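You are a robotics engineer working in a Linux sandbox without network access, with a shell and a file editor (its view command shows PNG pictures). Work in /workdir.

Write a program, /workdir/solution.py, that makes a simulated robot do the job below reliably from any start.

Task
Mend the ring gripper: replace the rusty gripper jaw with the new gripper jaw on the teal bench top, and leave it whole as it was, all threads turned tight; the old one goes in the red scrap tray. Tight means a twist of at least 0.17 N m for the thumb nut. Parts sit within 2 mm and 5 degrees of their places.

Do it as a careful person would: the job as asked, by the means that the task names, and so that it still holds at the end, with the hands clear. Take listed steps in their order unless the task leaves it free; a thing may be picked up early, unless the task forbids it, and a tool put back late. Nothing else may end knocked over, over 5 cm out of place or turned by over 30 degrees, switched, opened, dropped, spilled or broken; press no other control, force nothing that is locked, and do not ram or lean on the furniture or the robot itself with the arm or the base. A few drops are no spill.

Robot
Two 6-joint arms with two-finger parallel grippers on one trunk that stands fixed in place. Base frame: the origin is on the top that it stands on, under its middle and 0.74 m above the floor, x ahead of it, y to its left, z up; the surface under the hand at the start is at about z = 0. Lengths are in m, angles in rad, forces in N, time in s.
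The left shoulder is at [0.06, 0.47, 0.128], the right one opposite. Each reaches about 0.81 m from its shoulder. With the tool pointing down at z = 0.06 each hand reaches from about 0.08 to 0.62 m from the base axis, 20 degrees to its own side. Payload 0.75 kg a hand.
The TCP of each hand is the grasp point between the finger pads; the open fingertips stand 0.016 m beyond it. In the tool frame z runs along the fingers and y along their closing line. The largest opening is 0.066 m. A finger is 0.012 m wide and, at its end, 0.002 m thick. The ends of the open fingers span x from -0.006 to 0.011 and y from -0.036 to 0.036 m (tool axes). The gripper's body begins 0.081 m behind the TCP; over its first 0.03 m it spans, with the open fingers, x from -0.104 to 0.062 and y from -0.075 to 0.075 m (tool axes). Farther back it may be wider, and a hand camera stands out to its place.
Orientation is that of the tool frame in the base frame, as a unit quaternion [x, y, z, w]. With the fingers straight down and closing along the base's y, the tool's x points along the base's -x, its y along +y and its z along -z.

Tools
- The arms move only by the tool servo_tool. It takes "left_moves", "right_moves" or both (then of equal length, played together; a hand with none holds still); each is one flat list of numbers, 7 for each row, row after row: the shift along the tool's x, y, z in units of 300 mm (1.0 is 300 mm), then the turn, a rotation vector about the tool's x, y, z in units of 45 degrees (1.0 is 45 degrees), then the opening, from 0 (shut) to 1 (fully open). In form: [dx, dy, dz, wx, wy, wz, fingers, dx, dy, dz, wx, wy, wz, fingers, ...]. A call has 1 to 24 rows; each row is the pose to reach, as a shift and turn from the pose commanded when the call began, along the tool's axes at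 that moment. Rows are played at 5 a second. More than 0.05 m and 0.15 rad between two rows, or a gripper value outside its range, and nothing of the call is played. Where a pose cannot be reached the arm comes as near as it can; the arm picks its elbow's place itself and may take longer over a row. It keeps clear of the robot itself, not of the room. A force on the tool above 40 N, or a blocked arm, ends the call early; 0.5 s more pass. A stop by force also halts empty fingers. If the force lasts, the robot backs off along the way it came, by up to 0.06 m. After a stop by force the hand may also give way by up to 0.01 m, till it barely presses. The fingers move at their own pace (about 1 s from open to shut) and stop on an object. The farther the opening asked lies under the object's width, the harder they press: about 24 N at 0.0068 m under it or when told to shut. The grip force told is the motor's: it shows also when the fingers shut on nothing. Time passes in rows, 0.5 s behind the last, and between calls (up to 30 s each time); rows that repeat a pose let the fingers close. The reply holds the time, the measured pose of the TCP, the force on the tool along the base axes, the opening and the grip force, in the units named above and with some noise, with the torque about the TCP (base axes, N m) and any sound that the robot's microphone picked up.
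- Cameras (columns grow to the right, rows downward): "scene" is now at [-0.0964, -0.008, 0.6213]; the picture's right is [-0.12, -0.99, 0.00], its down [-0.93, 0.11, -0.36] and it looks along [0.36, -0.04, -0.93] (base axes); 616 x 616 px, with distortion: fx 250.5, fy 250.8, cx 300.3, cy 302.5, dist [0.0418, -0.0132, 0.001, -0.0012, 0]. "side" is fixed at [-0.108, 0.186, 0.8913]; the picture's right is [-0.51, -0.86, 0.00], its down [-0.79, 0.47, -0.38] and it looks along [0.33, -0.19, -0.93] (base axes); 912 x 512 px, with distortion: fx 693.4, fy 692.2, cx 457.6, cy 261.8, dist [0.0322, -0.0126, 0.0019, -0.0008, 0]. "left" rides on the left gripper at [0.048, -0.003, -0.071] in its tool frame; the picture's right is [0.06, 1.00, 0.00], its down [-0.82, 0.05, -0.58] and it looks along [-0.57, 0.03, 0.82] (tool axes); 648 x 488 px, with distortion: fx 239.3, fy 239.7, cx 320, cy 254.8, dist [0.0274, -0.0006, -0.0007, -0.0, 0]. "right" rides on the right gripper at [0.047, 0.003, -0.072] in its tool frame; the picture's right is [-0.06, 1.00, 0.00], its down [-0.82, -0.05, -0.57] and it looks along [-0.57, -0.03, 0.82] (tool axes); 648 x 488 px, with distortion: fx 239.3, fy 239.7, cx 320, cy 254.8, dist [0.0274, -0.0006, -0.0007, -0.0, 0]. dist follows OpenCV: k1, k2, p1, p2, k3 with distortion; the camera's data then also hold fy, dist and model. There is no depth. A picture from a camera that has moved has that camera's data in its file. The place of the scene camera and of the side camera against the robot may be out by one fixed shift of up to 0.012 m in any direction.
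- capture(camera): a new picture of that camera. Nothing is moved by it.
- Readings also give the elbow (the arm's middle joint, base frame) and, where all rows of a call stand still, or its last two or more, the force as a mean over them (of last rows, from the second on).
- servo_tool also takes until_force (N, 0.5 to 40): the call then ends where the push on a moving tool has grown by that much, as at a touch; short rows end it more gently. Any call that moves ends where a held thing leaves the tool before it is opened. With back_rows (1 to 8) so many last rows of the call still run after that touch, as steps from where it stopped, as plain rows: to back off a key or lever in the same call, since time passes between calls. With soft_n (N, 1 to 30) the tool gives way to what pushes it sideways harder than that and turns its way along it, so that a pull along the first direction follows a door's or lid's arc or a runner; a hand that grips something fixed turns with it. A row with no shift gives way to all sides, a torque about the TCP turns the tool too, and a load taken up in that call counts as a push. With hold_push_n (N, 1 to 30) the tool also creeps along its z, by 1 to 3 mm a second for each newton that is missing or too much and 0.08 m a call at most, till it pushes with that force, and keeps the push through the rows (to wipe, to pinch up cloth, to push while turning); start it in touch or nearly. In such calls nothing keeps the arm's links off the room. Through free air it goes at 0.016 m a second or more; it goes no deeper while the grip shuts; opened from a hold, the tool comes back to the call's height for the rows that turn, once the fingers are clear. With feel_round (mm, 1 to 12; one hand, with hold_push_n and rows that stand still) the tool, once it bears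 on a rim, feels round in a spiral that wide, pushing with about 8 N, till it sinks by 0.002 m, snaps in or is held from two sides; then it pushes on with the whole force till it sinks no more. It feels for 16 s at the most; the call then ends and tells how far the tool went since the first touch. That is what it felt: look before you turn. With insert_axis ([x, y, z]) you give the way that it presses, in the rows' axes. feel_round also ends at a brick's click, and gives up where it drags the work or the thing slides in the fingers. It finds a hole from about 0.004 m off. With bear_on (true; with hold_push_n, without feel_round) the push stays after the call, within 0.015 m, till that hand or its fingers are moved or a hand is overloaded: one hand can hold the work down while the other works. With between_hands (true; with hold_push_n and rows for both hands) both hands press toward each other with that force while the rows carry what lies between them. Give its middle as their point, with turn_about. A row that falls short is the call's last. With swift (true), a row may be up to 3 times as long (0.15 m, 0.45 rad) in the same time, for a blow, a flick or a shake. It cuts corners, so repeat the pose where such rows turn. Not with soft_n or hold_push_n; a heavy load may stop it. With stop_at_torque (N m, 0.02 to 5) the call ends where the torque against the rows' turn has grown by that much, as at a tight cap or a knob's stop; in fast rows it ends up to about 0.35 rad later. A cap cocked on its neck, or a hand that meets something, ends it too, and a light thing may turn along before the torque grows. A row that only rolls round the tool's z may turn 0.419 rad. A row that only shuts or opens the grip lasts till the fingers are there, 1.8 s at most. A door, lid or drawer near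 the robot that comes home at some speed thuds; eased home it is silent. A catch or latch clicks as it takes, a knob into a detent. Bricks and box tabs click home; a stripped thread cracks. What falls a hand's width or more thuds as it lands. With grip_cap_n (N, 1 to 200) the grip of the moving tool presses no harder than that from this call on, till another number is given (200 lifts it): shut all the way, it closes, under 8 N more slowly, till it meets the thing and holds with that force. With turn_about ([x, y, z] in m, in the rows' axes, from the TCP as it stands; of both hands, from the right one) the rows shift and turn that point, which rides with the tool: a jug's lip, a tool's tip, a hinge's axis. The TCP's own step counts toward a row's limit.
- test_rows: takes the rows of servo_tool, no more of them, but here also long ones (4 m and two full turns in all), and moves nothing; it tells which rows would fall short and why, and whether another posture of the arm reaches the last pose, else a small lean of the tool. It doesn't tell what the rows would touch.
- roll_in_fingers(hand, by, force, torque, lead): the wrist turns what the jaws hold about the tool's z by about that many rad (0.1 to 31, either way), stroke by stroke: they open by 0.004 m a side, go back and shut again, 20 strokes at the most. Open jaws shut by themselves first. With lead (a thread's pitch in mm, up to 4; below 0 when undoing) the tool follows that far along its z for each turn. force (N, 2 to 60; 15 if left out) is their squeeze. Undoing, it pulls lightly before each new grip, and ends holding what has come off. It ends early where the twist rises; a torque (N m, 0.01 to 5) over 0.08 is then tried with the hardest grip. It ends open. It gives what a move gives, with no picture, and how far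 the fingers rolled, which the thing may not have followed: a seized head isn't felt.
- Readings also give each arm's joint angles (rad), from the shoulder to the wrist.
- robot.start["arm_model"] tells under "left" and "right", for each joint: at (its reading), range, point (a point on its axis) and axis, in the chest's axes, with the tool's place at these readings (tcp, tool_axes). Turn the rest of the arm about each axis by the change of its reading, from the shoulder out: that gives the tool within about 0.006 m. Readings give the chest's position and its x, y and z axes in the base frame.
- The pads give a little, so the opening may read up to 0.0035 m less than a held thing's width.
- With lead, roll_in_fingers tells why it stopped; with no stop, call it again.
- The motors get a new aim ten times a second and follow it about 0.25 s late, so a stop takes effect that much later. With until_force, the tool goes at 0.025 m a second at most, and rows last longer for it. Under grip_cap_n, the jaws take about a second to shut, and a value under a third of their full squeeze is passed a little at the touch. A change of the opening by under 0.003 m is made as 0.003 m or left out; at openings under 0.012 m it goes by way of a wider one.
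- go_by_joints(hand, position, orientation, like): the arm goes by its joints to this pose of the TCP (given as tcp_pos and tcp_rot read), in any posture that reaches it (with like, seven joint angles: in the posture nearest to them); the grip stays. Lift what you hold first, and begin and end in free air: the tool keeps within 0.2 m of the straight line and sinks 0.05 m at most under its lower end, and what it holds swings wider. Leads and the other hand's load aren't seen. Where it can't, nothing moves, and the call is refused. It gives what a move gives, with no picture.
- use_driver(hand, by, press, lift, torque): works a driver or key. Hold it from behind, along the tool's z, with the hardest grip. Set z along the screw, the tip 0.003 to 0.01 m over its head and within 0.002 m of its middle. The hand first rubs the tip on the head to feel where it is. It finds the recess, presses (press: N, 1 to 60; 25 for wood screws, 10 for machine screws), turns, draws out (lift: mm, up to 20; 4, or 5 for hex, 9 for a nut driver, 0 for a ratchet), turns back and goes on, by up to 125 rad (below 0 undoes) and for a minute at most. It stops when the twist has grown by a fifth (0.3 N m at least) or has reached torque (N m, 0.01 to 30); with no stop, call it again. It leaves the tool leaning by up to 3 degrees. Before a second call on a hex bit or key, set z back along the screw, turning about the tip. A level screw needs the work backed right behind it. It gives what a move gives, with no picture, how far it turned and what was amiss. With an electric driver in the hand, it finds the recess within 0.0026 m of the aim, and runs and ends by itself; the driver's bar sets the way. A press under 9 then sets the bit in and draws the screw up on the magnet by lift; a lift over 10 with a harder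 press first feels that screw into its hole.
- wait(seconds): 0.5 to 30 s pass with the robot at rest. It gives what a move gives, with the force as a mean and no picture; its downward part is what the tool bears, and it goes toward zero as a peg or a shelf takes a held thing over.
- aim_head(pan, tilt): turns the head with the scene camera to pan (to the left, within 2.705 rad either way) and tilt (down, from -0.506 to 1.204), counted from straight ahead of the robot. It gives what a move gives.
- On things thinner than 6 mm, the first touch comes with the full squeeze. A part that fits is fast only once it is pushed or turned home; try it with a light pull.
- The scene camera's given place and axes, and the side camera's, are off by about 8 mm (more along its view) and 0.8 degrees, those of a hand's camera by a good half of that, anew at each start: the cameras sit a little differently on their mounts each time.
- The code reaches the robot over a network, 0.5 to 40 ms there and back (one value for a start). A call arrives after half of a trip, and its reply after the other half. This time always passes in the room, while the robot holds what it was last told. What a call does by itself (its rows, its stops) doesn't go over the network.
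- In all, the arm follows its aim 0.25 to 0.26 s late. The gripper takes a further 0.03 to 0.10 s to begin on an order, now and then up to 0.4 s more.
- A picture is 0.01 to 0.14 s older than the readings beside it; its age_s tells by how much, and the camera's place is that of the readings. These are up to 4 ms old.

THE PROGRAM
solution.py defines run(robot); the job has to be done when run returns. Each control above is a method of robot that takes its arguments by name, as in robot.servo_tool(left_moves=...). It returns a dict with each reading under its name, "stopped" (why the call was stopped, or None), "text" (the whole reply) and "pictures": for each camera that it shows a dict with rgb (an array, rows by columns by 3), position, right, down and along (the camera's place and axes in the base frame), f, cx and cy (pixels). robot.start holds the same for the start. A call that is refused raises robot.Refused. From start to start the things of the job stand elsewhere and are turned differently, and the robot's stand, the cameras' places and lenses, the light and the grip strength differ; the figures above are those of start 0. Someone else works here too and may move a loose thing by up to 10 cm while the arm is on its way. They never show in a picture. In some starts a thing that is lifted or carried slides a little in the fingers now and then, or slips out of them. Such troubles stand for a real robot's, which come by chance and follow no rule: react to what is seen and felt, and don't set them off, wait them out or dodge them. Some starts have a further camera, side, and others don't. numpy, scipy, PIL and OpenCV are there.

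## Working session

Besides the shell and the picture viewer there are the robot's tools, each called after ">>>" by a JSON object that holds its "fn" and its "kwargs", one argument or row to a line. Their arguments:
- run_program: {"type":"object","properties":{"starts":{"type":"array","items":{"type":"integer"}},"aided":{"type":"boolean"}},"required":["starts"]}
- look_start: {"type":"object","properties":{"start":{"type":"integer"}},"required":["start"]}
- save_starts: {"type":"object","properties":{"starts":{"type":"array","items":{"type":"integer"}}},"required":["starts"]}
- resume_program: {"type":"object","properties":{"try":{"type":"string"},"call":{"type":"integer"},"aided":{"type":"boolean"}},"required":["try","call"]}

Start 0 reads:
time_s: 0.0
left_tcp_pos: [0.292, 0.2008, 0.2847]
left_tcp_rot: [0.0, 1.0, 0.003, -0.003]
left_contact_force: [0.4, -0.1, -0.1]
left_wrist_torque: [0.02, -0.03, 0.03]
left_width: 0.066
left_gripper_force: 0.1
left_joint angles: [0.859, 0.012, 0.0, 1.367, 0.0, 1.773, 0.859]
left_elbow: [0.1008, 0.4221, 0.4271]
right_tcp_pos: [0.2841, -0.0574, 0.2666]
right_tcp_rot: [-0.001, 1.0, -0.005, -0.003]
right_contact_force: [0.1, 1.4, -0.2]
right_wrist_torque: [0.03, 0.04, 0.01]
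right_width: 0.066
right_gripper_force: 0.1
right_joint angles: [1.073, 0.466, 0.0, 0.775, 0.0, 1.913, 1.07]
right_elbow: [0.15, -0.3049, 0.3691]
chest position: [-0.0002, -0.0001, 0.128]
chest axes: [[1.0, 0.0004, 0.0], [-0.0004, 1.0, 0.0], [0.0, 0.0, 1.0]]
head pan, tilt: [-0.124, 1.201]
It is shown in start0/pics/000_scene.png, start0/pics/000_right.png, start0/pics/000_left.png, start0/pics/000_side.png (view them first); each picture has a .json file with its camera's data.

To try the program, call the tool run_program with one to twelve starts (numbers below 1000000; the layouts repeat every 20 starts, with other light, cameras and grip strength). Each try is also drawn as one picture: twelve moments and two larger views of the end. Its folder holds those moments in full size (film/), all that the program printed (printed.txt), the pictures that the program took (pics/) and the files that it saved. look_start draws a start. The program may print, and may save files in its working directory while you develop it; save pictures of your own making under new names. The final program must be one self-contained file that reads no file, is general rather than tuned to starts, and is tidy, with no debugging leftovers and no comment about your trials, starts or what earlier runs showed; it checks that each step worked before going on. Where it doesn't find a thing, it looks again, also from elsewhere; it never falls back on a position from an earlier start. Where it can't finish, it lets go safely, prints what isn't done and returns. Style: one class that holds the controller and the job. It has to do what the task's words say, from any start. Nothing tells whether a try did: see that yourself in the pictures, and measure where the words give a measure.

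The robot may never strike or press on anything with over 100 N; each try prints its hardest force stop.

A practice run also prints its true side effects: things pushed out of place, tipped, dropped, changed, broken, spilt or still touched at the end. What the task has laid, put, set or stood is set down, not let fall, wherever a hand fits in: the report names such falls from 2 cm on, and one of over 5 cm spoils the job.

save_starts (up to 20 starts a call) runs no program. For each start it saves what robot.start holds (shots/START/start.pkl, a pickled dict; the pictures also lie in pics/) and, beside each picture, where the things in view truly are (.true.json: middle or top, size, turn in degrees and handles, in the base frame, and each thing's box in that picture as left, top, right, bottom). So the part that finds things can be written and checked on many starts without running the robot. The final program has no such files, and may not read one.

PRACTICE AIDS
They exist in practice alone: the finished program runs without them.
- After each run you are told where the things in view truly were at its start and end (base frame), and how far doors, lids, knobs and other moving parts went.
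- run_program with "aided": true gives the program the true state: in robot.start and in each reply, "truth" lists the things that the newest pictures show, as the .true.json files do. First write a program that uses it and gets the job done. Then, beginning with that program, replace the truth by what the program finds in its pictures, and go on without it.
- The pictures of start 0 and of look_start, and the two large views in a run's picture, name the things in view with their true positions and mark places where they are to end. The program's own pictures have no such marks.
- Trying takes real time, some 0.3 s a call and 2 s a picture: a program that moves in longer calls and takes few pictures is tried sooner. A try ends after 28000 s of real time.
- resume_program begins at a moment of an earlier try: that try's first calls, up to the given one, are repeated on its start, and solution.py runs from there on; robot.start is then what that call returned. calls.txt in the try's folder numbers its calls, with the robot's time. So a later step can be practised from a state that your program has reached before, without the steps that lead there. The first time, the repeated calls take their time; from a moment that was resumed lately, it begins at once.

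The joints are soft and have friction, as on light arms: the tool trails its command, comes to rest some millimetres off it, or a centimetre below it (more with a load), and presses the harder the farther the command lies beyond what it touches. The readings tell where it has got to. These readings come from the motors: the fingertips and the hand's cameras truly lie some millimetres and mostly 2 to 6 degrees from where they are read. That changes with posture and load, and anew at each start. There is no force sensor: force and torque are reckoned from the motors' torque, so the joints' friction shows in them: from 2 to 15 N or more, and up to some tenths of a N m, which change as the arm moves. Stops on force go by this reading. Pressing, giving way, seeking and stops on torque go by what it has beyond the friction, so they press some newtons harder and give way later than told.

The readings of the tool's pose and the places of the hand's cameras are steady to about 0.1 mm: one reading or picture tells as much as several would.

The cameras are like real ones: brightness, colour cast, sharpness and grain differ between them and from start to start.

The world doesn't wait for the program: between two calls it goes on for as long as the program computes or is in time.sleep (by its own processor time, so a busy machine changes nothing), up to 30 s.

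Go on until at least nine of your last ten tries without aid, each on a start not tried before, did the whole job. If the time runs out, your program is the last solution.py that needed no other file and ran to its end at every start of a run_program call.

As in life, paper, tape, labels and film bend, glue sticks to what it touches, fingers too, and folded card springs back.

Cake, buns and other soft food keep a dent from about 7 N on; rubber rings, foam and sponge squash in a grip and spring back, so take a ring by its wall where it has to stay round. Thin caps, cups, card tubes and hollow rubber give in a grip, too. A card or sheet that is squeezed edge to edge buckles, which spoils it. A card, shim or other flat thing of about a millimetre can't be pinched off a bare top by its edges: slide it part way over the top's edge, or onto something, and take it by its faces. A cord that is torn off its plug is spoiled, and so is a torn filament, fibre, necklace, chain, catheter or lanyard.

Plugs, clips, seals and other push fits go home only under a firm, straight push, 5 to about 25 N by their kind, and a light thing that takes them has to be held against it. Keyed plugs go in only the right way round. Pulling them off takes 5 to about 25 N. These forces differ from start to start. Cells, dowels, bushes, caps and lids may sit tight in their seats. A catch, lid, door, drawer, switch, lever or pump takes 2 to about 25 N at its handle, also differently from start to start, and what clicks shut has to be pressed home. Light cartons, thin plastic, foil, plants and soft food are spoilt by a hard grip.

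```bash
cd /workdir; ls -laR . | head -50; cat start0/pics/*.json; nproc; free -g; python3 -V
```

```text
.:
total 16
drwxr-xr-x  4 agent agent 4096 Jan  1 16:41 .
drwxr-xr-x 22 root  root  4096 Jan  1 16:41 ..
drwxr-xr-x  2 agent agent 4096 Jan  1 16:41 pics
drwxr-xr-x  3 agent agent 4096 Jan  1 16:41 start0

./pics:
total 8
drwxr-xr-x 2 agent agent 4096 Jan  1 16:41 .
drwxr-xr-x 4 agent agent 4096 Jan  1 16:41 ..

./start0:
total 12
drwxr-xr-x 3 agent agent 4096 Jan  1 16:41 .
drwxr-xr-x 4 agent agent 4096 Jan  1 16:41 ..
drwxr-xr-x 2 agent agent 4096 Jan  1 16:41 pics

./start0/pics:
total 1824
drwxr-xr-x 2 agent agent   4096 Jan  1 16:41 .
drwxr-xr-x 3 agent agent   4096 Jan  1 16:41 ..
-rw-r--r-- 1 agent agent    273 Jan  1  1970 000_left.json
-rw-r--r-- 1 agent agent 333699 Jan  1  1970 000_left.png
-rw-r--r-- 1 agent agent    276 Jan  1  1970 000_right.json
-rw-r--r-- 1 agent agent 350339 Jan  1  1970 000_right.png
-rw-r--r-- 1 agent agent    275 Jan  1  1970 000_scene.json
-rw-r--r-- 1 agent agent 550302 Jan  1  1970 000_scene.png
-rw-r--r-- 1 agent agent    277 Jan  1  1970 000_side.json
-rw-r--r-- 1 agent agent 600306 Jan  1  1970 000_side.png
{"position": [0.2445, 0.1984, 0.3561], "right": [-0.0611, 0.9981, 0.0076], "down": [0.8201, 0.0458, 0.5704], "along": [0.569, 0.041, -0.8213], "f": 239.3, "cx": 320.0, "cy": 254.8, "fy": 239.7, "dist": [0.0274, -0.0006, -0.0007, -0.0, 0], "model": "radial", "age_s": 0.034}{"position": [0.237, -0.0527, 0.3378], "right": [0.056, 0.9984, -0.0114], "down": [0.8197, -0.0394, 0.5714], "along": [0.5701, -0.0413, -0.8206], "f": 239.3, "cx": 320.0, "cy": 254.8, "fy": 239.7, "dist": [0.0274, -0.0006, -0.0007, -0.0, 0], "model": "radial", "age_s": 0.052}{"position": [-0.0964, -0.008, 0.6213], "right": [-0.123, -0.9924, 0.0], "down":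 [-0.925, 0.1146, -0.3624], "along": [0.3596, -0.0446, -0.932], "f": 250.5, "cx": 300.3, "cy": 302.5, "fy": 250.8, "dist": [0.0418, -0.0132, 0.001, -0.0012, 0], "model": "radial", "age_s": 0.027}{"position": [-0.108, 0.186, 0.8913], "right": [-0.5128, -0.8585, 0.0], "down": [-0.7944, 0.4745, -0.3792], "along": [0.3255, -0.1945, -0.9253], "f": 693.4, "cx": 457.6, "cy": 261.8, "fy": 692.2, "dist": [0.0322, -0.0126, 0.0019, -0.0008, 0], "model": "radial", "age_s": 0.063}2
               total        used        free      shared  buff/cache   available
Mem:               3           0           3           0           0           3
Swap:              0           0           0
Python 3.13.15
```

View /workdir/start0/pics/000_scene.png

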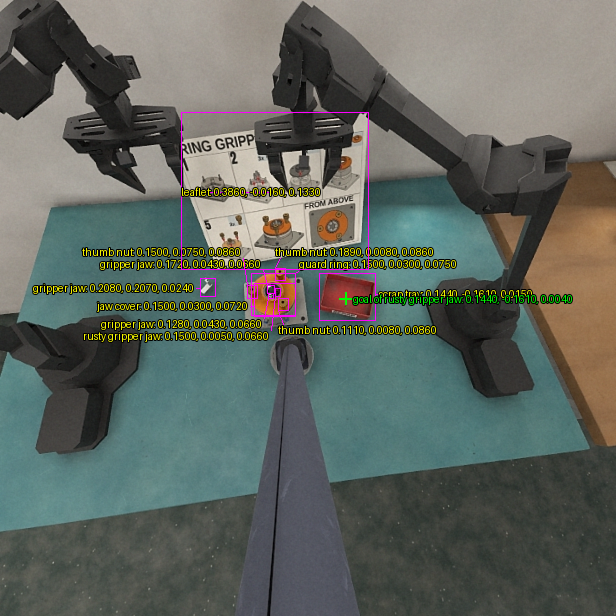

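View /workdir/start0/pics/000_right.png

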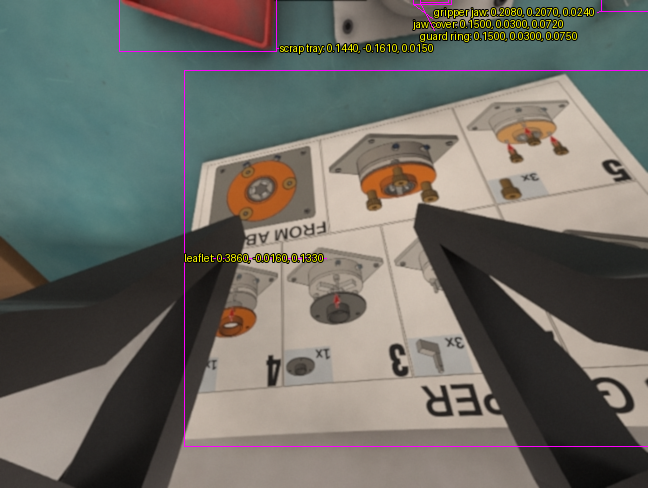

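View /workdir/start0/pics/000_left.png

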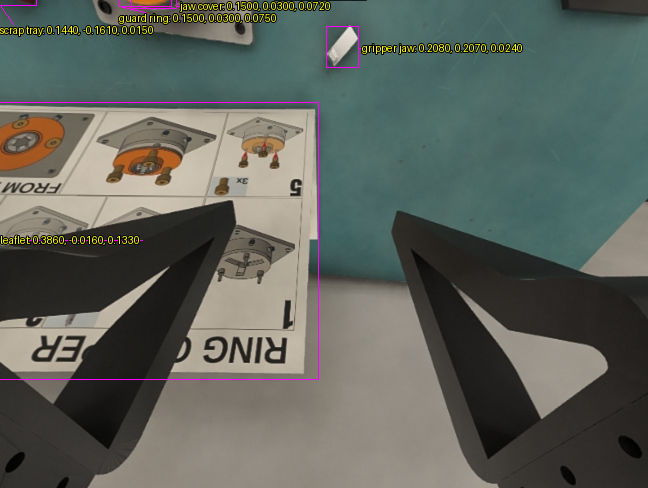

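View /workdir/start0/pics/000_side.png

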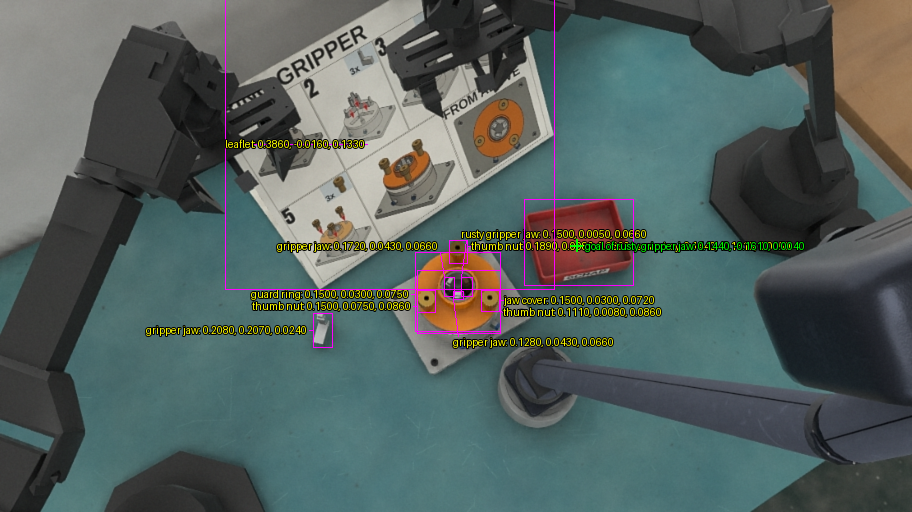

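>>> {"fn": "save_starts", "kwargs": {
  "starts": [0,1,2,3,4,5,6,7,8,9,10,11,12,13,14,15,16,17,18,19]
}}

```text
shots/0: start.pkl, pics/000_scene.true.json, pics/000_right.true.json, pics/000_left.true.json, pics/000_side.true.json
shots/1: start.pkl, pics/000_scene.true.json, pics/000_right.true.json, pics/000_left.true.json, pics/000_side.true.json
shots/2: start.pkl, pics/000_scene.true.json, pics/000_right.true.json, pics/000_left.true.json, pics/000_side.true.json
shots/3: start.pkl, pics/000_scene.true.json, pics/000_right.true.json, pics/000_left.true.json, pics/000_side.true.json
shots/4: start.pkl, pics/000_scene.true.json, pics/000_right.true.json, pics/000_left.true.json, pics/000_side.true.json
shots/5: start.pkl, pics/000_scene.true.json, pics/000_right.true.json, pics/000_left.true.json, pics/000_side.true.json
shots/6: start.pkl, pics/000_scene.true.json, pics/000_right.true.json, pics/000_left.true.json, pics/000_side.true.json
shots/7: start.pkl, pics/000_scene.true.json, pics/000_right.true.json, pics/000_left.true.json, pics/000_side.true.json
shots/8: start.pkl, pics/000_scene.true.json, pics/000_right.true.json, pics/000_left.true.json, pics/000_side.true.json
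shots/9: start.pkl, pics/000_scene.true.json, pics/000_right.true.json, pics/000_left.true.json, pics/000_side.true.json
shots/10: start.pkl, pics/000_scene.true.json, pics/000_right.true.json, pics/000_left.true.json, pics/000_side.true.json
shots/11: start.pkl, pics/000_scene.true.json, pics/000_right.true.json, pics/000_left.true.json, pics/000_side.true.json
shots/12: start.pkl, pics/000_scene.true.json, pics/000_right.true.json, pics/000_left.true.json, pics/000_side.true.json
shots/13: start.pkl, pics/000_scene.true.json, pics/000_right.true.json, pics/000_left.true.json, pics/000_side.true.json
shots/14: start.pkl, pics/000_scene.true.json, pics/000_right.true.json, pics/000_left.true.json, pics/000_side.true.json
shots/15: start.pkl, pics/000_scene.true.json, pics/000_right.true.json, pics/000_left.true.json, pics/000_side.true.json
shots/16: start.pkl, pics/000_scene.true.json, pics/000_right.true.json, pics/000_left.true.json, pics/000_side.true.json
shots/17: start.pkl, pics/000_scene.true.json, pics/000_right.true.json, pics/000_left.true.json, pics/000_side.true.json
shots/18: start.pkl, pics/000_scene.true.json, pics/000_right.true.json, pics/000_left.true.json, pics/000_side.true.json
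shots/19: start.pkl, pics/000_scene.true.json, pics/000_right.true.json, pics/000_left.true.json, pics/000_side.true.json
```

```bash
cd /workdir; ls -R shots/0; cat shots/0/pics/000_scene.true.json; echo; python3 -c "
import pickle
d=pickle.load(open('shots/0/start.pkl','rb'))
for k,v in d.items():
    if k=='pictures':
        for c,p in v.items(): print(c,{a:(b.shape if a=='rgb' else b) for a,b in p.items()})
    else: print(k,':',v)
"; pip list 2>/dev/null
```

```text
shots/0:
pics
start.pkl

shots/0/pics:
000_left.json
000_left.png
000_left.true.json
000_right.json
000_right.png
000_right.true.json
000_scene.json
000_scene.png
000_scene.true.json
000_side.json
000_side.png
000_side.true.json
{"time_s": 0.0, "things": [{"name": "gripper jaw", "centre": [0.208, 0.207, 0.024], "size": [0.033, 0.014, 0.048], "yaw": 138.0, "tilt": 0, "foot_top_z": [0.0, 0.048], "box": [200, 278, 215, 296]}, {"name": "gripper jaw", "centre": [0.172, 0.043, 0.066], "size": [0.033, 0.014, 0.048], "yaw": 30.0, "tilt": 0, "foot_top_z": [0.042, 0.09], "box": [267, 285, 274, 293]}, {"name": "gripper jaw", "centre": [0.128, 0.043, 0.066], "size": [0.033, 0.014, 0.048], "yaw": 150.0, "tilt": 0, "foot_top_z": [0.042, 0.09], "box": [268, 293, 273, 298]}, {"name": "jaw cover", "centre": [0.15, 0.03, 0.072], "size": [0.11, 0.11, 0.024], "yaw": -90.0, "tilt": 0, "foot_top_z": [0.06, 0.084], "box": [254, 283, 295, 316]}, {"name": "guard ring", "centre": [0.15, 0.03, 0.075], "size": [0.11, 0.11, 0.02], "yaw": -90.0, "tilt": 0, "foot_top_z": [0.065, 0.085], "box": [251, 273, 295, 315]}, {"name": "thumb nut", "centre": [0.189, 0.008, 0.086], "size": [0.022, 0.022, 0.034], "yaw": -90.0, "tilt": 0, "foot_top_z": [0.069, 0.103], "box": [275, 268, 285, 280]}, {"name": "thumb nut", "centre": [0.15, 0.075, 0.086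], "size": [0.022, 0.022, 0.034], "yaw": -90.0, "tilt": 0, "foot_top_z": [0.069, 0.103], "box": [247, 285, 257, 298]}, {"name": "thumb nut", "centre": [0.111, 0.008, 0.086], "size": [0.022, 0.022, 0.034], "yaw": -90.0, "tilt": 0, "foot_top_z": [0.069, 0.103], "box": [278, 298, 288, 310]}, {"name": "rusty gripper jaw", "centre": [0.15, 0.005, 0.066], "size": [0.033, 0.014, 0.048], "yaw": -90.0, "tilt": 0, "foot_top_z": [0.042, 0.09], "box": [275, 288, 280, 296]}, {"name": "red scrap tray", "top": [0.144, -0.161, 0.004], "size": [0.12, 0.09], "yaw": -109.0}, {"name": "leaflet", "centre": [0.386, -0.016, 0.133], "size": [0.42, 0.193, 0.265], "yaw": -84.0, "tilt": 0, "foot_top_z": [0.0, 0.265], "box": [181, 112, 368, 269]}, {"name": "scrap tray", "centre": [0.144, -0.161, 0.015], "size": [0.13, 0.1, 0.03], "yaw": -109.0, "tilt": 0, "foot_top_z": [0.0, 0.03], "box": [319, 273, 375, 320]}]}
stopped : None
text : time_s: 0.0
left_tcp_pos: [0.292, 0.2008, 0.2847]
left_tcp_rot: [0.0, 1.0, 0.003, -0.003]
left_contact_force: [0.4, -0.1, -0.1]
left_wrist_torque: [0.02, -0.03, 0.03]
left_width: 0.066
left_gripper_force: 0.1
left_joint angles: [0.859, 0.012, 0.0, 1.367, 0.0, 1.773, 0.859]
left_elbow: [0.1008, 0.4221, 0.4271]
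right_tcp_pos: [0.2841, -0.0574, 0.2666]
right_tcp_rot: [-0.001, 1.0, -0.005, -0.003]
right_contact_force: [0.1, 1.4, -0.2]
right_wrist_torque: [0.03, 0.04, 0.01]
right_width: 0.066
right_gripper_force: 0.1
right_joint angles: [1.073, 0.466, 0.0, 0.775, 0.0, 1.913, 1.07]
right_elbow: [0.15, -0.3049, 0.3691]
chest position: [-0.0002, -0.0001, 0.128]
chest axes: [[1.0, 0.0004, 0.0], [-0.0004, 1.0, 0.0], [0.0, 0.0, 1.0]]
head pan, tilt: [-0.124, 1.201]
time_s : 0.0
left_tcp_pos : [0.292, 0.2008, 0.2847]
left_tcp_rot : [0.0, 1.0, 0.003, -0.003]
left_contact_force : [0.4, -0.1, -0.1]
left_wrist_torque : [0.02, -0.03, 0.03]
left_width : 0.066
left_gripper_force : 0.1
left_joint angles : [0.859, 0.012, 0.0, 1.367, 0.0, 1.773, 0.859]
left_elbow : [0.1008, 0.4221, 0.4271]
right_tcp_pos : [0.2841, -0.0574, 0.2666]
right_tcp_rot : [-0.001, 1.0, -0.005, -0.003]
right_contact_force : [0.1, 1.4, -0.2]
right_wrist_torque : [0.03, 0.04, 0.01]
right_width : 0.066
right_gripper_force : 0.1
right_joint angles : [1.073, 0.466, 0.0, 0.775, 0.0, 1.913, 1.07]
right_elbow : [0.15, -0.3049, 0.3691]
chest position : [-0.0002, -0.0001, 0.128]
chest axes : [[1.0, 0.0004, 0.0], [-0.0004, 1.0, 0.0], [0.0, 0.0, 1.0]]
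head pan, tilt : [-0.124, 1.201]
scene {'position': array([-0.0964, -0.008 ,  0.6213]), 'right': array([-0.123 , -0.9924,  0.    ]), 'down': array([-0.925 ,  0.1146, -0.3624]), 'along': array([ 0.3596, -0.0446, -0.932 ]), 'f': 250.5, 'cx': 300.3, 'cy': 302.5, 'fy': 250.8, 'dist': array([ 0.0418, -0.0132,  0.001 , -0.0012,  0.    ]), 'model': 'radial', 'age_s': 0.027, 'rgb': (616, 616, 3)}
right {'position': array([ 0.237 , -0.0527,  0.3378]), 'right': array([ 0.056 ,  0.9984, -0.0114]), 'down': array([ 0.8197, -0.0394,  0.5714]), 'along': array([ 0.5701, -0.0413, -0.8206]), 'f': 239.3, 'cx': 320.0, 'cy': 254.8, 'fy': 239.7, 'dist': array([ 0.0274, -0.0006, -0.0007, -0.    ,  0.    ]), 'model': 'radial', 'age_s': 0.052, 'rgb': (488, 648, 3)}
left {'position': array([0.2445, 0.1984, 0.3561]), 'right': array([-0.0611,  0.9981,  0.0076]), 'down': array([0.8201, 0.0458, 0.5704]), 'along': array([ 0.569 ,  0.041 , -0.8213]), 'f': 239.3, 'cx': 320.0, 'cy': 254.8, 'fy': 239.7, 'dist': array([ 0.0274, -0.0006, -0.0007, -0.    ,  0.    ]), 'model': 'radial', 'age_s': 0.034, 'rgb': (488, 648, 3)}
side {'position': array([-0.108 ,  0.186 ,  0.8913]), 'right': array([-0.5128, -0.8585,  0.    ]), 'down': array([-0.7944,  0.4745, -0.3792]), 'along': array([ 0.3255, -0.1945, -0.9253]), 'f': 693.4, 'cx': 457.6, 'cy': 261.8, 'fy': 692.2, 'dist': array([ 0.0322, -0.0126,  0.0019, -0.0008,  0.    ]), 'model': 'radial', 'age_s': 0.063, 'rgb': (512, 912, 3)}
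arm_model : {'left': {'at': [0.85905, 0.01187, 0.00017, 1.36694, 0.0007, 1.77325, 0.858], 'range': [[-3.05433, 3.05433], [-1.81514, 1.22173], [0.0, 0.0], [0.03491, 3.10669], [-3.05433, 3.05433], [-1.8326, 2.19911], [-3.05433, 3.05433]], 'point': [[0.06, 0.47, -0.048], [0.06, 0.47, 0.0], [0.06, 0.47, 0.0], [0.1012, 0.4222, 0.2993], [0.2295, 0.2735, 0.3374], [0.2936, 0.1992, 0.3565], [0.2928, 0.2, 0.2518]], 'axis': [[0.0, 0.0, -1.0], [0.7572, 0.6532, 0.0], [0.0, 0.0, 0.0], [0.7572, 0.6532, 0.0], [-0.6412, 0.7433, -0.1907], [0.7573, 0.653, -0.0007], [0.0074, -0.0075, 0.9999]], 'slides': [False, False, False, False, False, False, False], 'tcp': [0.2922, 0.2007, 0.1568], 'tool_axes': [[-1.0, 0.0004, 0.0066], [0.0004, 1.0, 0.0075], [-0.0066, 0.0075, -1.0]]}, 'right': {'at': [1.07285, 0.4667, 0.0, 0.77423, 0.00035, 1.91358, 1.07024], 'range': [[-3.05433, 3.05433], [-1.81514, 1.22173], [0.0, 0.0], [0.03491, 3.10669], [-3.05433, 3.05433], [-1.8326, 2.19911], [-3.05433, 3.05433]], 'point': [[0.06, -0.47, -0.048], [0.06, -0.47, 0.0], [0.06, -0.47, 0.0], [0.1499, -0.3047, 0.2412], [0.2402, -0.1385, 0.306], [0.2854, -0.0553, 0.3384], [0.2847, -0.0565, 0.2336]], 'axis': [[0.0, 0.0, 1.0], [-0.8786, 0.4776, 0.0], [0.0, 0.0, 0.0], [-0.8786, 0.4776, 0.0], [0.4518, 0.8312, 0.324], [-0.8786, 0.4775, 0.0004], [-0.0065, -0.0111, -0.9999]], 'slides': [False, False, False, False, False, False, False], 'tcp': [0.2842, -0.0576, 0.1386], 'tool_axes': [[-1.0, -0.0019, 0.0057], [-0.002, 0.9999, -0.0111], [-0.0057, -0.0111, -0.9999]]}}
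```

```bash
cd /workdir; python3 -c "
import json,pickle,glob,numpy as np
for s in range(20):
    d=pickle.load(open(f'shots/{s}/start.pkl','rb'))
    th={}
    print('--',s,list(d['pictures']),d['left_tcp_pos'],d['right_tcp_pos'],d['head pan, tilt'],d['chest position'],d['chest axes'][0], d['pictures']['scene']['position'], d['pictures']['scene']['f'], d['pictures']['left']['f'], d['pictures']['left']['rgb'].shape)
    seen=set()
    for f in sorted(glob.glob(f'shots/{s}/pics/*.true.json')):
        for t in json.load(open(f))['things']:
            k=(t['name'],tuple(t.get('centre',t.get('top'))))
            if k in seen: continue
            seen.add(k)
            if t['name'] in('red scrap tray',): continue
            print('   ',t['name'],t.get('centre'),t['size'],t['yaw'],t.get('tilt'))
" > layouts.txt; head -150 layouts.txt; python3 -c "import cv2,scipy,numpy;print(cv2.__version__,scipy.__version__,numpy.__version__)"; python3 -c "import mujoco"; python3 -c "import matplotlib"; which gcc cc
```

```text
-- 0 ['scene', 'right', 'left', 'side'] [0.292, 0.2008, 0.2847] [0.2841, -0.0574, 0.2666] [-0.124, 1.201] [-0.0002, -0.0001, 0.128] [1.0, 0.0004, 0.0] [-0.0964 -0.008   0.6213] 250.5 239.3 (488, 648, 3)
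    gripper jaw [0.208, 0.207, 0.024] [0.033, 0.014, 0.048] 138.0 0
    gripper jaw [0.172, 0.043, 0.066] [0.033, 0.014, 0.048] 30.0 0
    gripper jaw [0.128, 0.043, 0.066] [0.033, 0.014, 0.048] 150.0 0
    jaw cover [0.15, 0.03, 0.072] [0.11, 0.11, 0.024] -90.0 0
    guard ring [0.15, 0.03, 0.075] [0.11, 0.11, 0.02] -90.0 0
    thumb nut [0.189, 0.008, 0.086] [0.022, 0.022, 0.034] -90.0 0
    thumb nut [0.15, 0.075, 0.086] [0.022, 0.022, 0.034] -90.0 0
    thumb nut [0.111, 0.008, 0.086] [0.022, 0.022, 0.034] -90.0 0
    rusty gripper jaw [0.15, 0.005, 0.066] [0.033, 0.014, 0.048] -90.0 0
    leaflet [0.386, -0.016, 0.133] [0.42, 0.193, 0.265] -84.0 0
    scrap tray [0.144, -0.161, 0.015] [0.13, 0.1, 0.03] -109.0 0
-- 1 ['scene', 'right', 'left', 'side'] [0.3156, 0.1624, 0.2963] [0.3349, -0.1163, 0.2444] [-0.473, 1.201] [0.0, -0.0001, 0.1281] [1.0, 0.0, 0.0] [-0.1029 -0.0292  0.6212] 250.0 239.3 (488, 648, 3)
    gripper jaw [0.175, 0.157, 0.024] [0.033, 0.014, 0.048] -172.0 0
    gripper jaw [0.172, 0.043, 0.066] [0.033, 0.014, 0.048] 30.0 0
    gripper jaw [0.128, 0.043, 0.066] [0.033, 0.014, 0.048] 150.0 0
    jaw cover [0.15, 0.03, 0.072] [0.11, 0.11, 0.024] -90.0 0
    guard ring [0.15, 0.03, 0.075] [0.11, 0.11, 0.02] -90.0 0
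    thumb nut [0.189, 0.008, 0.086] [0.022, 0.022, 0.034] -90.0 0
    thumb nut [0.15, 0.075, 0.086] [0.022, 0.022, 0.034] -90.0 0
    thumb nut [0.111, 0.008, 0.086] [0.022, 0.022, 0.034] -90.0 0
    rusty gripper jaw [0.15, 0.005, 0.066] [0.033, 0.014, 0.048] -90.0 0
    leaflet [0.361, -0.068, 0.133] [0.42, 0.193, 0.265] -99.0 0
    scrap tray [0.11, -0.286, 0.015] [0.13, 0.1, 0.03] -100.0 0
-- 2 ['scene', 'right', 'left', 'side'] [0.2902, 0.0146, 0.2424] [0.3201, -0.3545, 0.2454] [-0.236, 1.197] [-0.0, -0.0001, 0.128] [1.0, 0.0, 0.0] [-0.0975 -0.015   0.6214] 301.2 239.3 (488, 648, 3)
    gripper jaw [0.338, -0.141, 0.024] [0.033, 0.014, 0.048] 54.0 0
    gripper jaw [0.272, -0.057, 0.066] [0.033, 0.014, 0.048] 30.0 0
    gripper jaw [0.228, -0.057, 0.066] [0.033, 0.014, 0.048] 150.0 0
    jaw cover [0.25, -0.07, 0.072] [0.11, 0.11, 0.024] -90.0 0
    guard ring [0.25, -0.07, 0.075] [0.11, 0.11, 0.02] -90.0 0
    thumb nut [0.289, -0.092, 0.086] [0.022, 0.022, 0.034] -90.0 0
    thumb nut [0.25, -0.025, 0.086] [0.022, 0.022, 0.034] -90.0 0
    thumb nut [0.211, -0.092, 0.086] [0.022, 0.022, 0.034] -90.0 0
    rusty gripper jaw [0.25, -0.095, 0.066] [0.033, 0.014, 0.048] -90.0 0
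    leaflet [0.5, -0.042, 0.133] [0.42, 0.193, 0.265] -92.0 0
    scrap tray [0.215, -0.284, 0.015] [0.13, 0.1, 0.03] -72.0 0
-- 3 ['scene', 'right', 'left', 'side'] [0.3967, 0.4696, 0.2972] [0.329, -0.3867, 0.3022] [-0.279, 1.201] [0.0, -0.0001, 0.1279] [1.0, 0.0004, 0.0] [-0.0984 -0.0177  0.6212] 288.4 239.3 (488, 648, 3)
    gripper jaw [0.066, 0.105, 0.024] [0.033, 0.014, 0.048] 116.0 0
    gripper jaw [0.172, -0.057, 0.066] [0.033, 0.014, 0.048] 30.0 0
    gripper jaw [0.128, -0.057, 0.066] [0.033, 0.014, 0.048] 150.0 0
    jaw cover [0.15, -0.07, 0.072] [0.11, 0.11, 0.024] -90.0 0
    guard ring [0.15, -0.07, 0.075] [0.11, 0.11, 0.02] -90.0 0
    thumb nut [0.189, -0.092, 0.086] [0.022, 0.022, 0.034] -90.0 0
    thumb nut [0.15, -0.025, 0.086] [0.022, 0.022, 0.034] -90.0 0
    thumb nut [0.111, -0.092, 0.086] [0.022, 0.022, 0.034] -90.0 0
    rusty gripper jaw [0.15, -0.095, 0.066] [0.033, 0.014, 0.048] -90.0 0
    leaflet [0.376, -0.132, 0.133] [0.42, 0.193, 0.265] -80.0 0
    scrap tray [0.11, -0.277, 0.015] [0.13, 0.1, 0.03] -121.0 0
-- 4 ['scene', 'right', 'left', 'side'] [0.337, 0.1093, 0.2438] [0.3276, -0.1345, 0.2437] [-0.147, 1.079] [-0.0001, -0.0, 0.128] [1.0, 0.0, 0.0] [-0.0856 -0.011   0.6298] 250.4 239.3 (488, 648, 3)
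    gripper jaw [0.309, -0.059, 0.024] [0.033, 0.014, 0.048] 72.0 0
    gripper jaw [0.222, 0.043, 0.066] [0.033, 0.014, 0.048] 30.0 0
    gripper jaw [0.178, 0.043, 0.066] [0.033, 0.014, 0.048] 150.0 0
    jaw cover [0.2, 0.03, 0.072] [0.11, 0.11, 0.024] -90.0 0
    guard ring [0.2, 0.03, 0.075] [0.11, 0.11, 0.02] -90.0 0
    thumb nut [0.239, 0.008, 0.086] [0.022, 0.022, 0.034] -90.0 0
    thumb nut [0.2, 0.075, 0.086] [0.022, 0.022, 0.034] -90.0 0
    thumb nut [0.161, 0.008, 0.086] [0.022, 0.022, 0.034] -90.0 0
    rusty gripper jaw [0.2, 0.005, 0.066] [0.033, 0.014, 0.048] -90.0 0
    leaflet [0.455, 0.053, 0.133] [0.42, 0.193, 0.265] -96.0 0
    scrap tray [0.208, -0.168, 0.015] [0.13, 0.1, 0.03] -104.0 0
-- 5 ['scene', 'right', 'left', 'side'] [0.274, 0.3169, 0.3733] [0.3957, -0.4694, 0.2049] [0.19, 1.201] [-0.0001, 0.0002, 0.1282] [1.0, 0.0, 0.0] [-0.0971  0.0121  0.6212] 257.0 239.3 (488, 648, 3)
    gripper jaw [0.128, 0.16, 0.024] [0.033, 0.014, 0.048] -156.0 0
    gripper jaw [0.272, 0.143, 0.066] [0.033, 0.014, 0.048] 30.0 0
    gripper jaw [0.228, 0.143, 0.066] [0.033, 0.014, 0.048] 150.0 0
    jaw cover [0.25, 0.13, 0.072] [0.11, 0.11, 0.024] -90.0 0
    guard ring [0.25, 0.13, 0.075] [0.11, 0.11, 0.02] -90.0 0
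    thumb nut [0.289, 0.108, 0.086] [0.022, 0.022, 0.034] -90.0 0
    thumb nut [0.25, 0.175, 0.086] [0.022, 0.022, 0.034] -90.0 0
    thumb nut [0.211, 0.108, 0.086] [0.022, 0.022, 0.034] -90.0 0
    rusty gripper jaw [0.25, 0.105, 0.066] [0.033, 0.014, 0.048] -90.0 0
    leaflet [0.493, 0.163, 0.133] [0.42, 0.193, 0.265] -101.0 0
    scrap tray [0.222, -0.137, 0.015] [0.13, 0.1, 0.03] -77.0 0
-- 6 ['scene', 'right', 'left', 'side'] [0.3544, 0.2229, 0.2447] [0.3392, -0.1032, 0.2439] [-0.075, 1.194] [0.0001, -0.0002, 0.1279] [1.0, 0.0004, 0.0] [-0.0956 -0.0049  0.6216] 308.9 239.3 (488, 648, 3)
    gripper jaw [0.222, 0.246, 0.024] [0.033, 0.014, 0.048] -99.0 0
    gripper jaw [0.272, 0.043, 0.066] [0.033, 0.014, 0.048] 30.0 0
    gripper jaw [0.228, 0.043, 0.066] [0.033, 0.014, 0.048] 150.0 0
    jaw cover [0.25, 0.03, 0.072] [0.11, 0.11, 0.024] -90.0 0
    guard ring [0.25, 0.03, 0.075] [0.11, 0.11, 0.02] -90.0 0
    thumb nut [0.289, 0.008, 0.086] [0.022, 0.022, 0.034] -90.0 0
    thumb nut [0.25, 0.075, 0.086] [0.022, 0.022, 0.034] -90.0 0
    thumb nut [0.211, 0.008, 0.086] [0.022, 0.022, 0.034] -90.0 0
    rusty gripper jaw [0.25, 0.005, 0.066] [0.033, 0.014, 0.048] -90.0 0
    leaflet [0.43, 0.015, 0.133] [0.42, 0.193, 0.265] -91.0 0
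    scrap tray [0.135, -0.261, 0.015] [0.13, 0.1, 0.03] -75.0 0
-- 7 ['scene', 'right', 'left', 'side'] [0.323, 0.1458, 0.2444] [0.3369, -0.1094, 0.2433] [-0.087, 1.011] [0.0001, 0.0, 0.1277] [1.0, 0.0004, 0.0] [-0.0793 -0.0071  0.635 ] 243.2 239.3 (488, 648, 3)
    gripper jaw [0.324, 0.161, 0.024] [0.033, 0.014, 0.048] -156.0 0
    gripper jaw [0.272, 0.043, 0.066] [0.033, 0.014, 0.048] 30.0 0
    gripper jaw [0.228, 0.043, 0.066] [0.033, 0.014, 0.048] 150.0 0
    jaw cover [0.25, 0.03, 0.072] [0.11, 0.11, 0.024] -90.0 0
    guard ring [0.25, 0.03, 0.075] [0.11, 0.11, 0.02] -90.0 0
    thumb nut [0.289, 0.008, 0.086] [0.022, 0.022, 0.034] -90.0 0
    thumb nut [0.25, 0.075, 0.086] [0.022, 0.022, 0.034] -90.0 0
    thumb nut [0.211, 0.008, 0.086] [0.022, 0.022, 0.034] -90.0 0
    rusty gripper jaw [0.25, 0.005, 0.066] [0.033, 0.014, 0.048] -90.0 0
    leaflet [0.503, 0.026, 0.133] [0.42, 0.193, 0.265] -90.0 0
    scrap tray [0.147, -0.201, 0.015] [0.13, 0.1, 0.03] -96.0 0
-- 8 ['scene', 'right', 'left', 'side'] [0.3749, 0.3949, 0.2849] [0.3003, -0.4697, 0.3263] [-0.061, 1.19] [0.0001, 0.0, 0.1281] [1.0, 0.0, 0.0] [-0.0951 -0.0039  0.6219] 307.4 239.3 (488, 648, 3)
    gripper jaw [0.245, 0.206, 0.024] [0.033, 0.014, 0.048] -5.0 0
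    gripper jaw [0.122, 0.093, 0.066] [0.033, 0.014, 0.048] 30.0 0
    gripper jaw [0.078, 0.093, 0.066] [0.033, 0.014, 0.048] 150.0 0
    jaw cover [0.1, 0.08, 0.072] [0.11, 0.11, 0.024] -90.0 0
    guard ring [0.1, 0.08, 0.075] [0.11, 0.11, 0.02] -90.0 0
    thumb nut [0.139, 0.058, 0.086] [0.022, 0.022, 0.034] -90.0 0
    thumb nut [0.1, 0.125, 0.086] [0.022, 0.022, 0.034] -90.0 0
    thumb nut [0.061, 0.058, 0.086] [0.022, 0.022, 0.034] -90.0 0
    rusty gripper jaw [0.1, 0.055, 0.066] [0.033, 0.014, 0.048] -90.0 0
-- 9 ['scene', 'right', 'left', 'side'] [0.2905, 0.3016, 0.3504] [0.289, -0.0249, 0.2419] [0.086, 1.124] [0.0, 0.0001, 0.128] [1.0, 0.0, 0.0] [-0.0892  0.0061  0.6263] 313.0 239.3 (488, 648, 3)
    gripper jaw [0.12, 0.196, 0.024] [0.033, 0.014, 0.048] -77.0 0
    gripper jaw [0.372, 0.143, 0.066] [0.033, 0.014, 0.048] 30.0 0
    gripper jaw [0.328, 0.143, 0.066] [0.033, 0.014, 0.048] 150.0 0
    jaw cover [0.35, 0.13, 0.072] [0.11, 0.11, 0.024] -90.0 0
    guard ring [0.35, 0.13, 0.075] [0.11, 0.11, 0.02] -90.0 0
    thumb nut [0.389, 0.108, 0.086] [0.022, 0.022, 0.034] -90.0 0
    thumb nut [0.35, 0.175, 0.086] [0.022, 0.022, 0.034] -90.0 0
    thumb nut [0.311, 0.108, 0.086] [0.022, 0.022, 0.034] -90.0 0
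    rusty gripper jaw [0.35, 0.105, 0.066] [0.033, 0.014, 0.048] -90.0 0
    scrap tray [0.334, -0.128, 0.015] [0.13, 0.1, 0.03] -94.0 0
    leaflet [0.559, 0.195, 0.133] [0.42, 0.193, 0.265] -86.0 0
-- 10 ['scene', 'right', 'left', 'side'] [0.2771, 0.0863, 0.2822] [0.3148, -0.163, 0.277] [-0.225, 1.171] [-0.0001, 0.0, 0.128] [1.0, 0.0, 0.0] [-0.0949 -0.0149  0.6231] 295.7 239.3 (488, 648, 3)
    gripper jaw [0.293, -0.01, 0.024] [0.033, 0.014, 0.048] -94.0 0
    gripper jaw [0.222, 0.043, 0.066] [0.033, 0.014, 0.048] 30.0 0
    gripper jaw [0.178, 0.043, 0.066] [0.033, 0.014, 0.048] 150.0 0
    jaw cover [0.2, 0.03, 0.072] [0.11, 0.11, 0.024] -90.0 0
    guard ring [0.2, 0.03, 0.075] [0.11, 0.11, 0.02] -90.0 0
    thumb nut [0.239, 0.008, 0.086] [0.022, 0.022, 0.034] -90.0 0
    thumb nut [0.2, 0.075, 0.086] [0.022, 0.022, 0.034] -90.0 0
    thumb nut [0.161, 0.008, 0.086] [0.022, 0.022, 0.034] -90.0 0
    rusty gripper jaw [0.2, 0.005, 0.066] [0.033, 0.014, 0.048] -90.0 0
    leaflet [0.437, 0.066, 0.133] [0.42, 0.193, 0.265] -90.0 0
    scrap tray [0.183, -0.199, 0.015] [0.13, 0.1, 0.03] -64.0 0
-- 11 ['scene', 'right', 'left', 'side'] [0.3876, 0.3016, 0.244] [0.3454, -0.0785, 0.2428] [-0.012, 1.103] [0.0003, -0.0001, 0.128] [1.0, 0.0, 0.0] [-0.087  -0.0009  0.6279] 284.6 239.3 (488, 648, 3)
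    gripper jaw [0.322, 0.134, 0.024] [0.033, 0.014, 0.048] -113.0 0
    gripper jaw [0.222, 0.093, 0.066] [0.033, 0.014, 0.048] 30.0 0
    gripper jaw [0.178, 0.093, 0.066] [0.033, 0.014, 0.048] 150.0 0
    jaw cover [0.2, 0.08, 0.072] [0.11, 0.11, 0.024] -90.0 0
    guard ring [0.2, 0.08, 0.075] [0.11, 0.11, 0.02] -90.0 0
    thumb nut [0.239, 0.058, 0.086] [0.022, 0.022, 0.034] -90.0 0
    thumb nut [0.2, 0.125, 0.086] [0.022, 0.022, 0.034] -90.0 0
    thumb nut [0.161, 0.058, 0.086] [0.022, 0.022, 0.034] -90.0 0
    rusty gripper jaw [0.2, 0.055, 0.066] [0.033, 0.014, 0.048] -90.0 0
    leaflet [0.463, 0.205, 0.133] [0.42, 0.193, 0.265] -88.0 0
    scrap tray [0.199, -0.207, 0.015] [0.13, 0.1, 0.03] -125.0 0
-- 12 ['scene', 'right', 'left', 'side'] [0.3754, 0.2605, 0.244] [0.3385, -0.1044, 0.2437] [-0.204, 1.185] [0.0001, 0.0, 0.1279] [1.0, 0.0004, 0.0] [-0.0958 -0.0134  0.6222] 315.5 239.3 (488, 648, 3)
    gripper jaw [0.239, 0.157, 0.024] [0.033, 0.014, 0.048] -10.0 0
    gripper jaw [0.272, 0.043, 0.066] [0.033, 0.014, 0.048] 30.0 0
    gripper jaw [0.228, 0.043, 0.066] [0.033, 0.014, 0.048] 150.0 0
    jaw cover [0.25, 0.03, 0.072] [0.11, 0.11, 0.024] -90.0 0
    guard ring [0.25, 0.03, 0.075] [0.11, 0.11, 0.02] -90.0 0
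    thumb nut [0.289, 0.008, 0.086] [0.022, 0.022, 0.034] -90.0 0
    thumb nut [0.25, 0.075, 0.086] [0.022, 0.022, 0.034] -90.0 0
4.12.0 1.16.1 2.3.5Traceback (most recent call last):
  File "<string>", line 1, in <module>
    import matplotlib
ModuleNotFoundError: No module named 'matplotlib'
which: no gcc in (/usr/local/sbin:/usr/local/bin:/usr/sbin:/usr/bin:/sbin:/bin)
which: no cc in (/usr/local/sbin:/usr/local/bin:/usr/sbin:/usr/bin:/sbin:/bin)
```

```bash
cd /workdir; mkdir -p v; python3 -c "
import pickle,numpy as np,cv2
ims=[]
for s in range(20):
    d=pickle.load(open(f'shots/{s}/start.pkl','rb'))
    im=d['pictures']['scene']['rgb'][...,::-1].copy()
    im=im[80:420,110:510].copy()
    cv2.putText(im,str(s),(5,25),0,0.8,(0,255,255),2)
    ims.append(im)
cv2.imwrite('v/scenes.png',np.vstack([np.hstack(ims[i*5:i*5+5]) for i in range(4)]))
"
```

```text
(no output)
```

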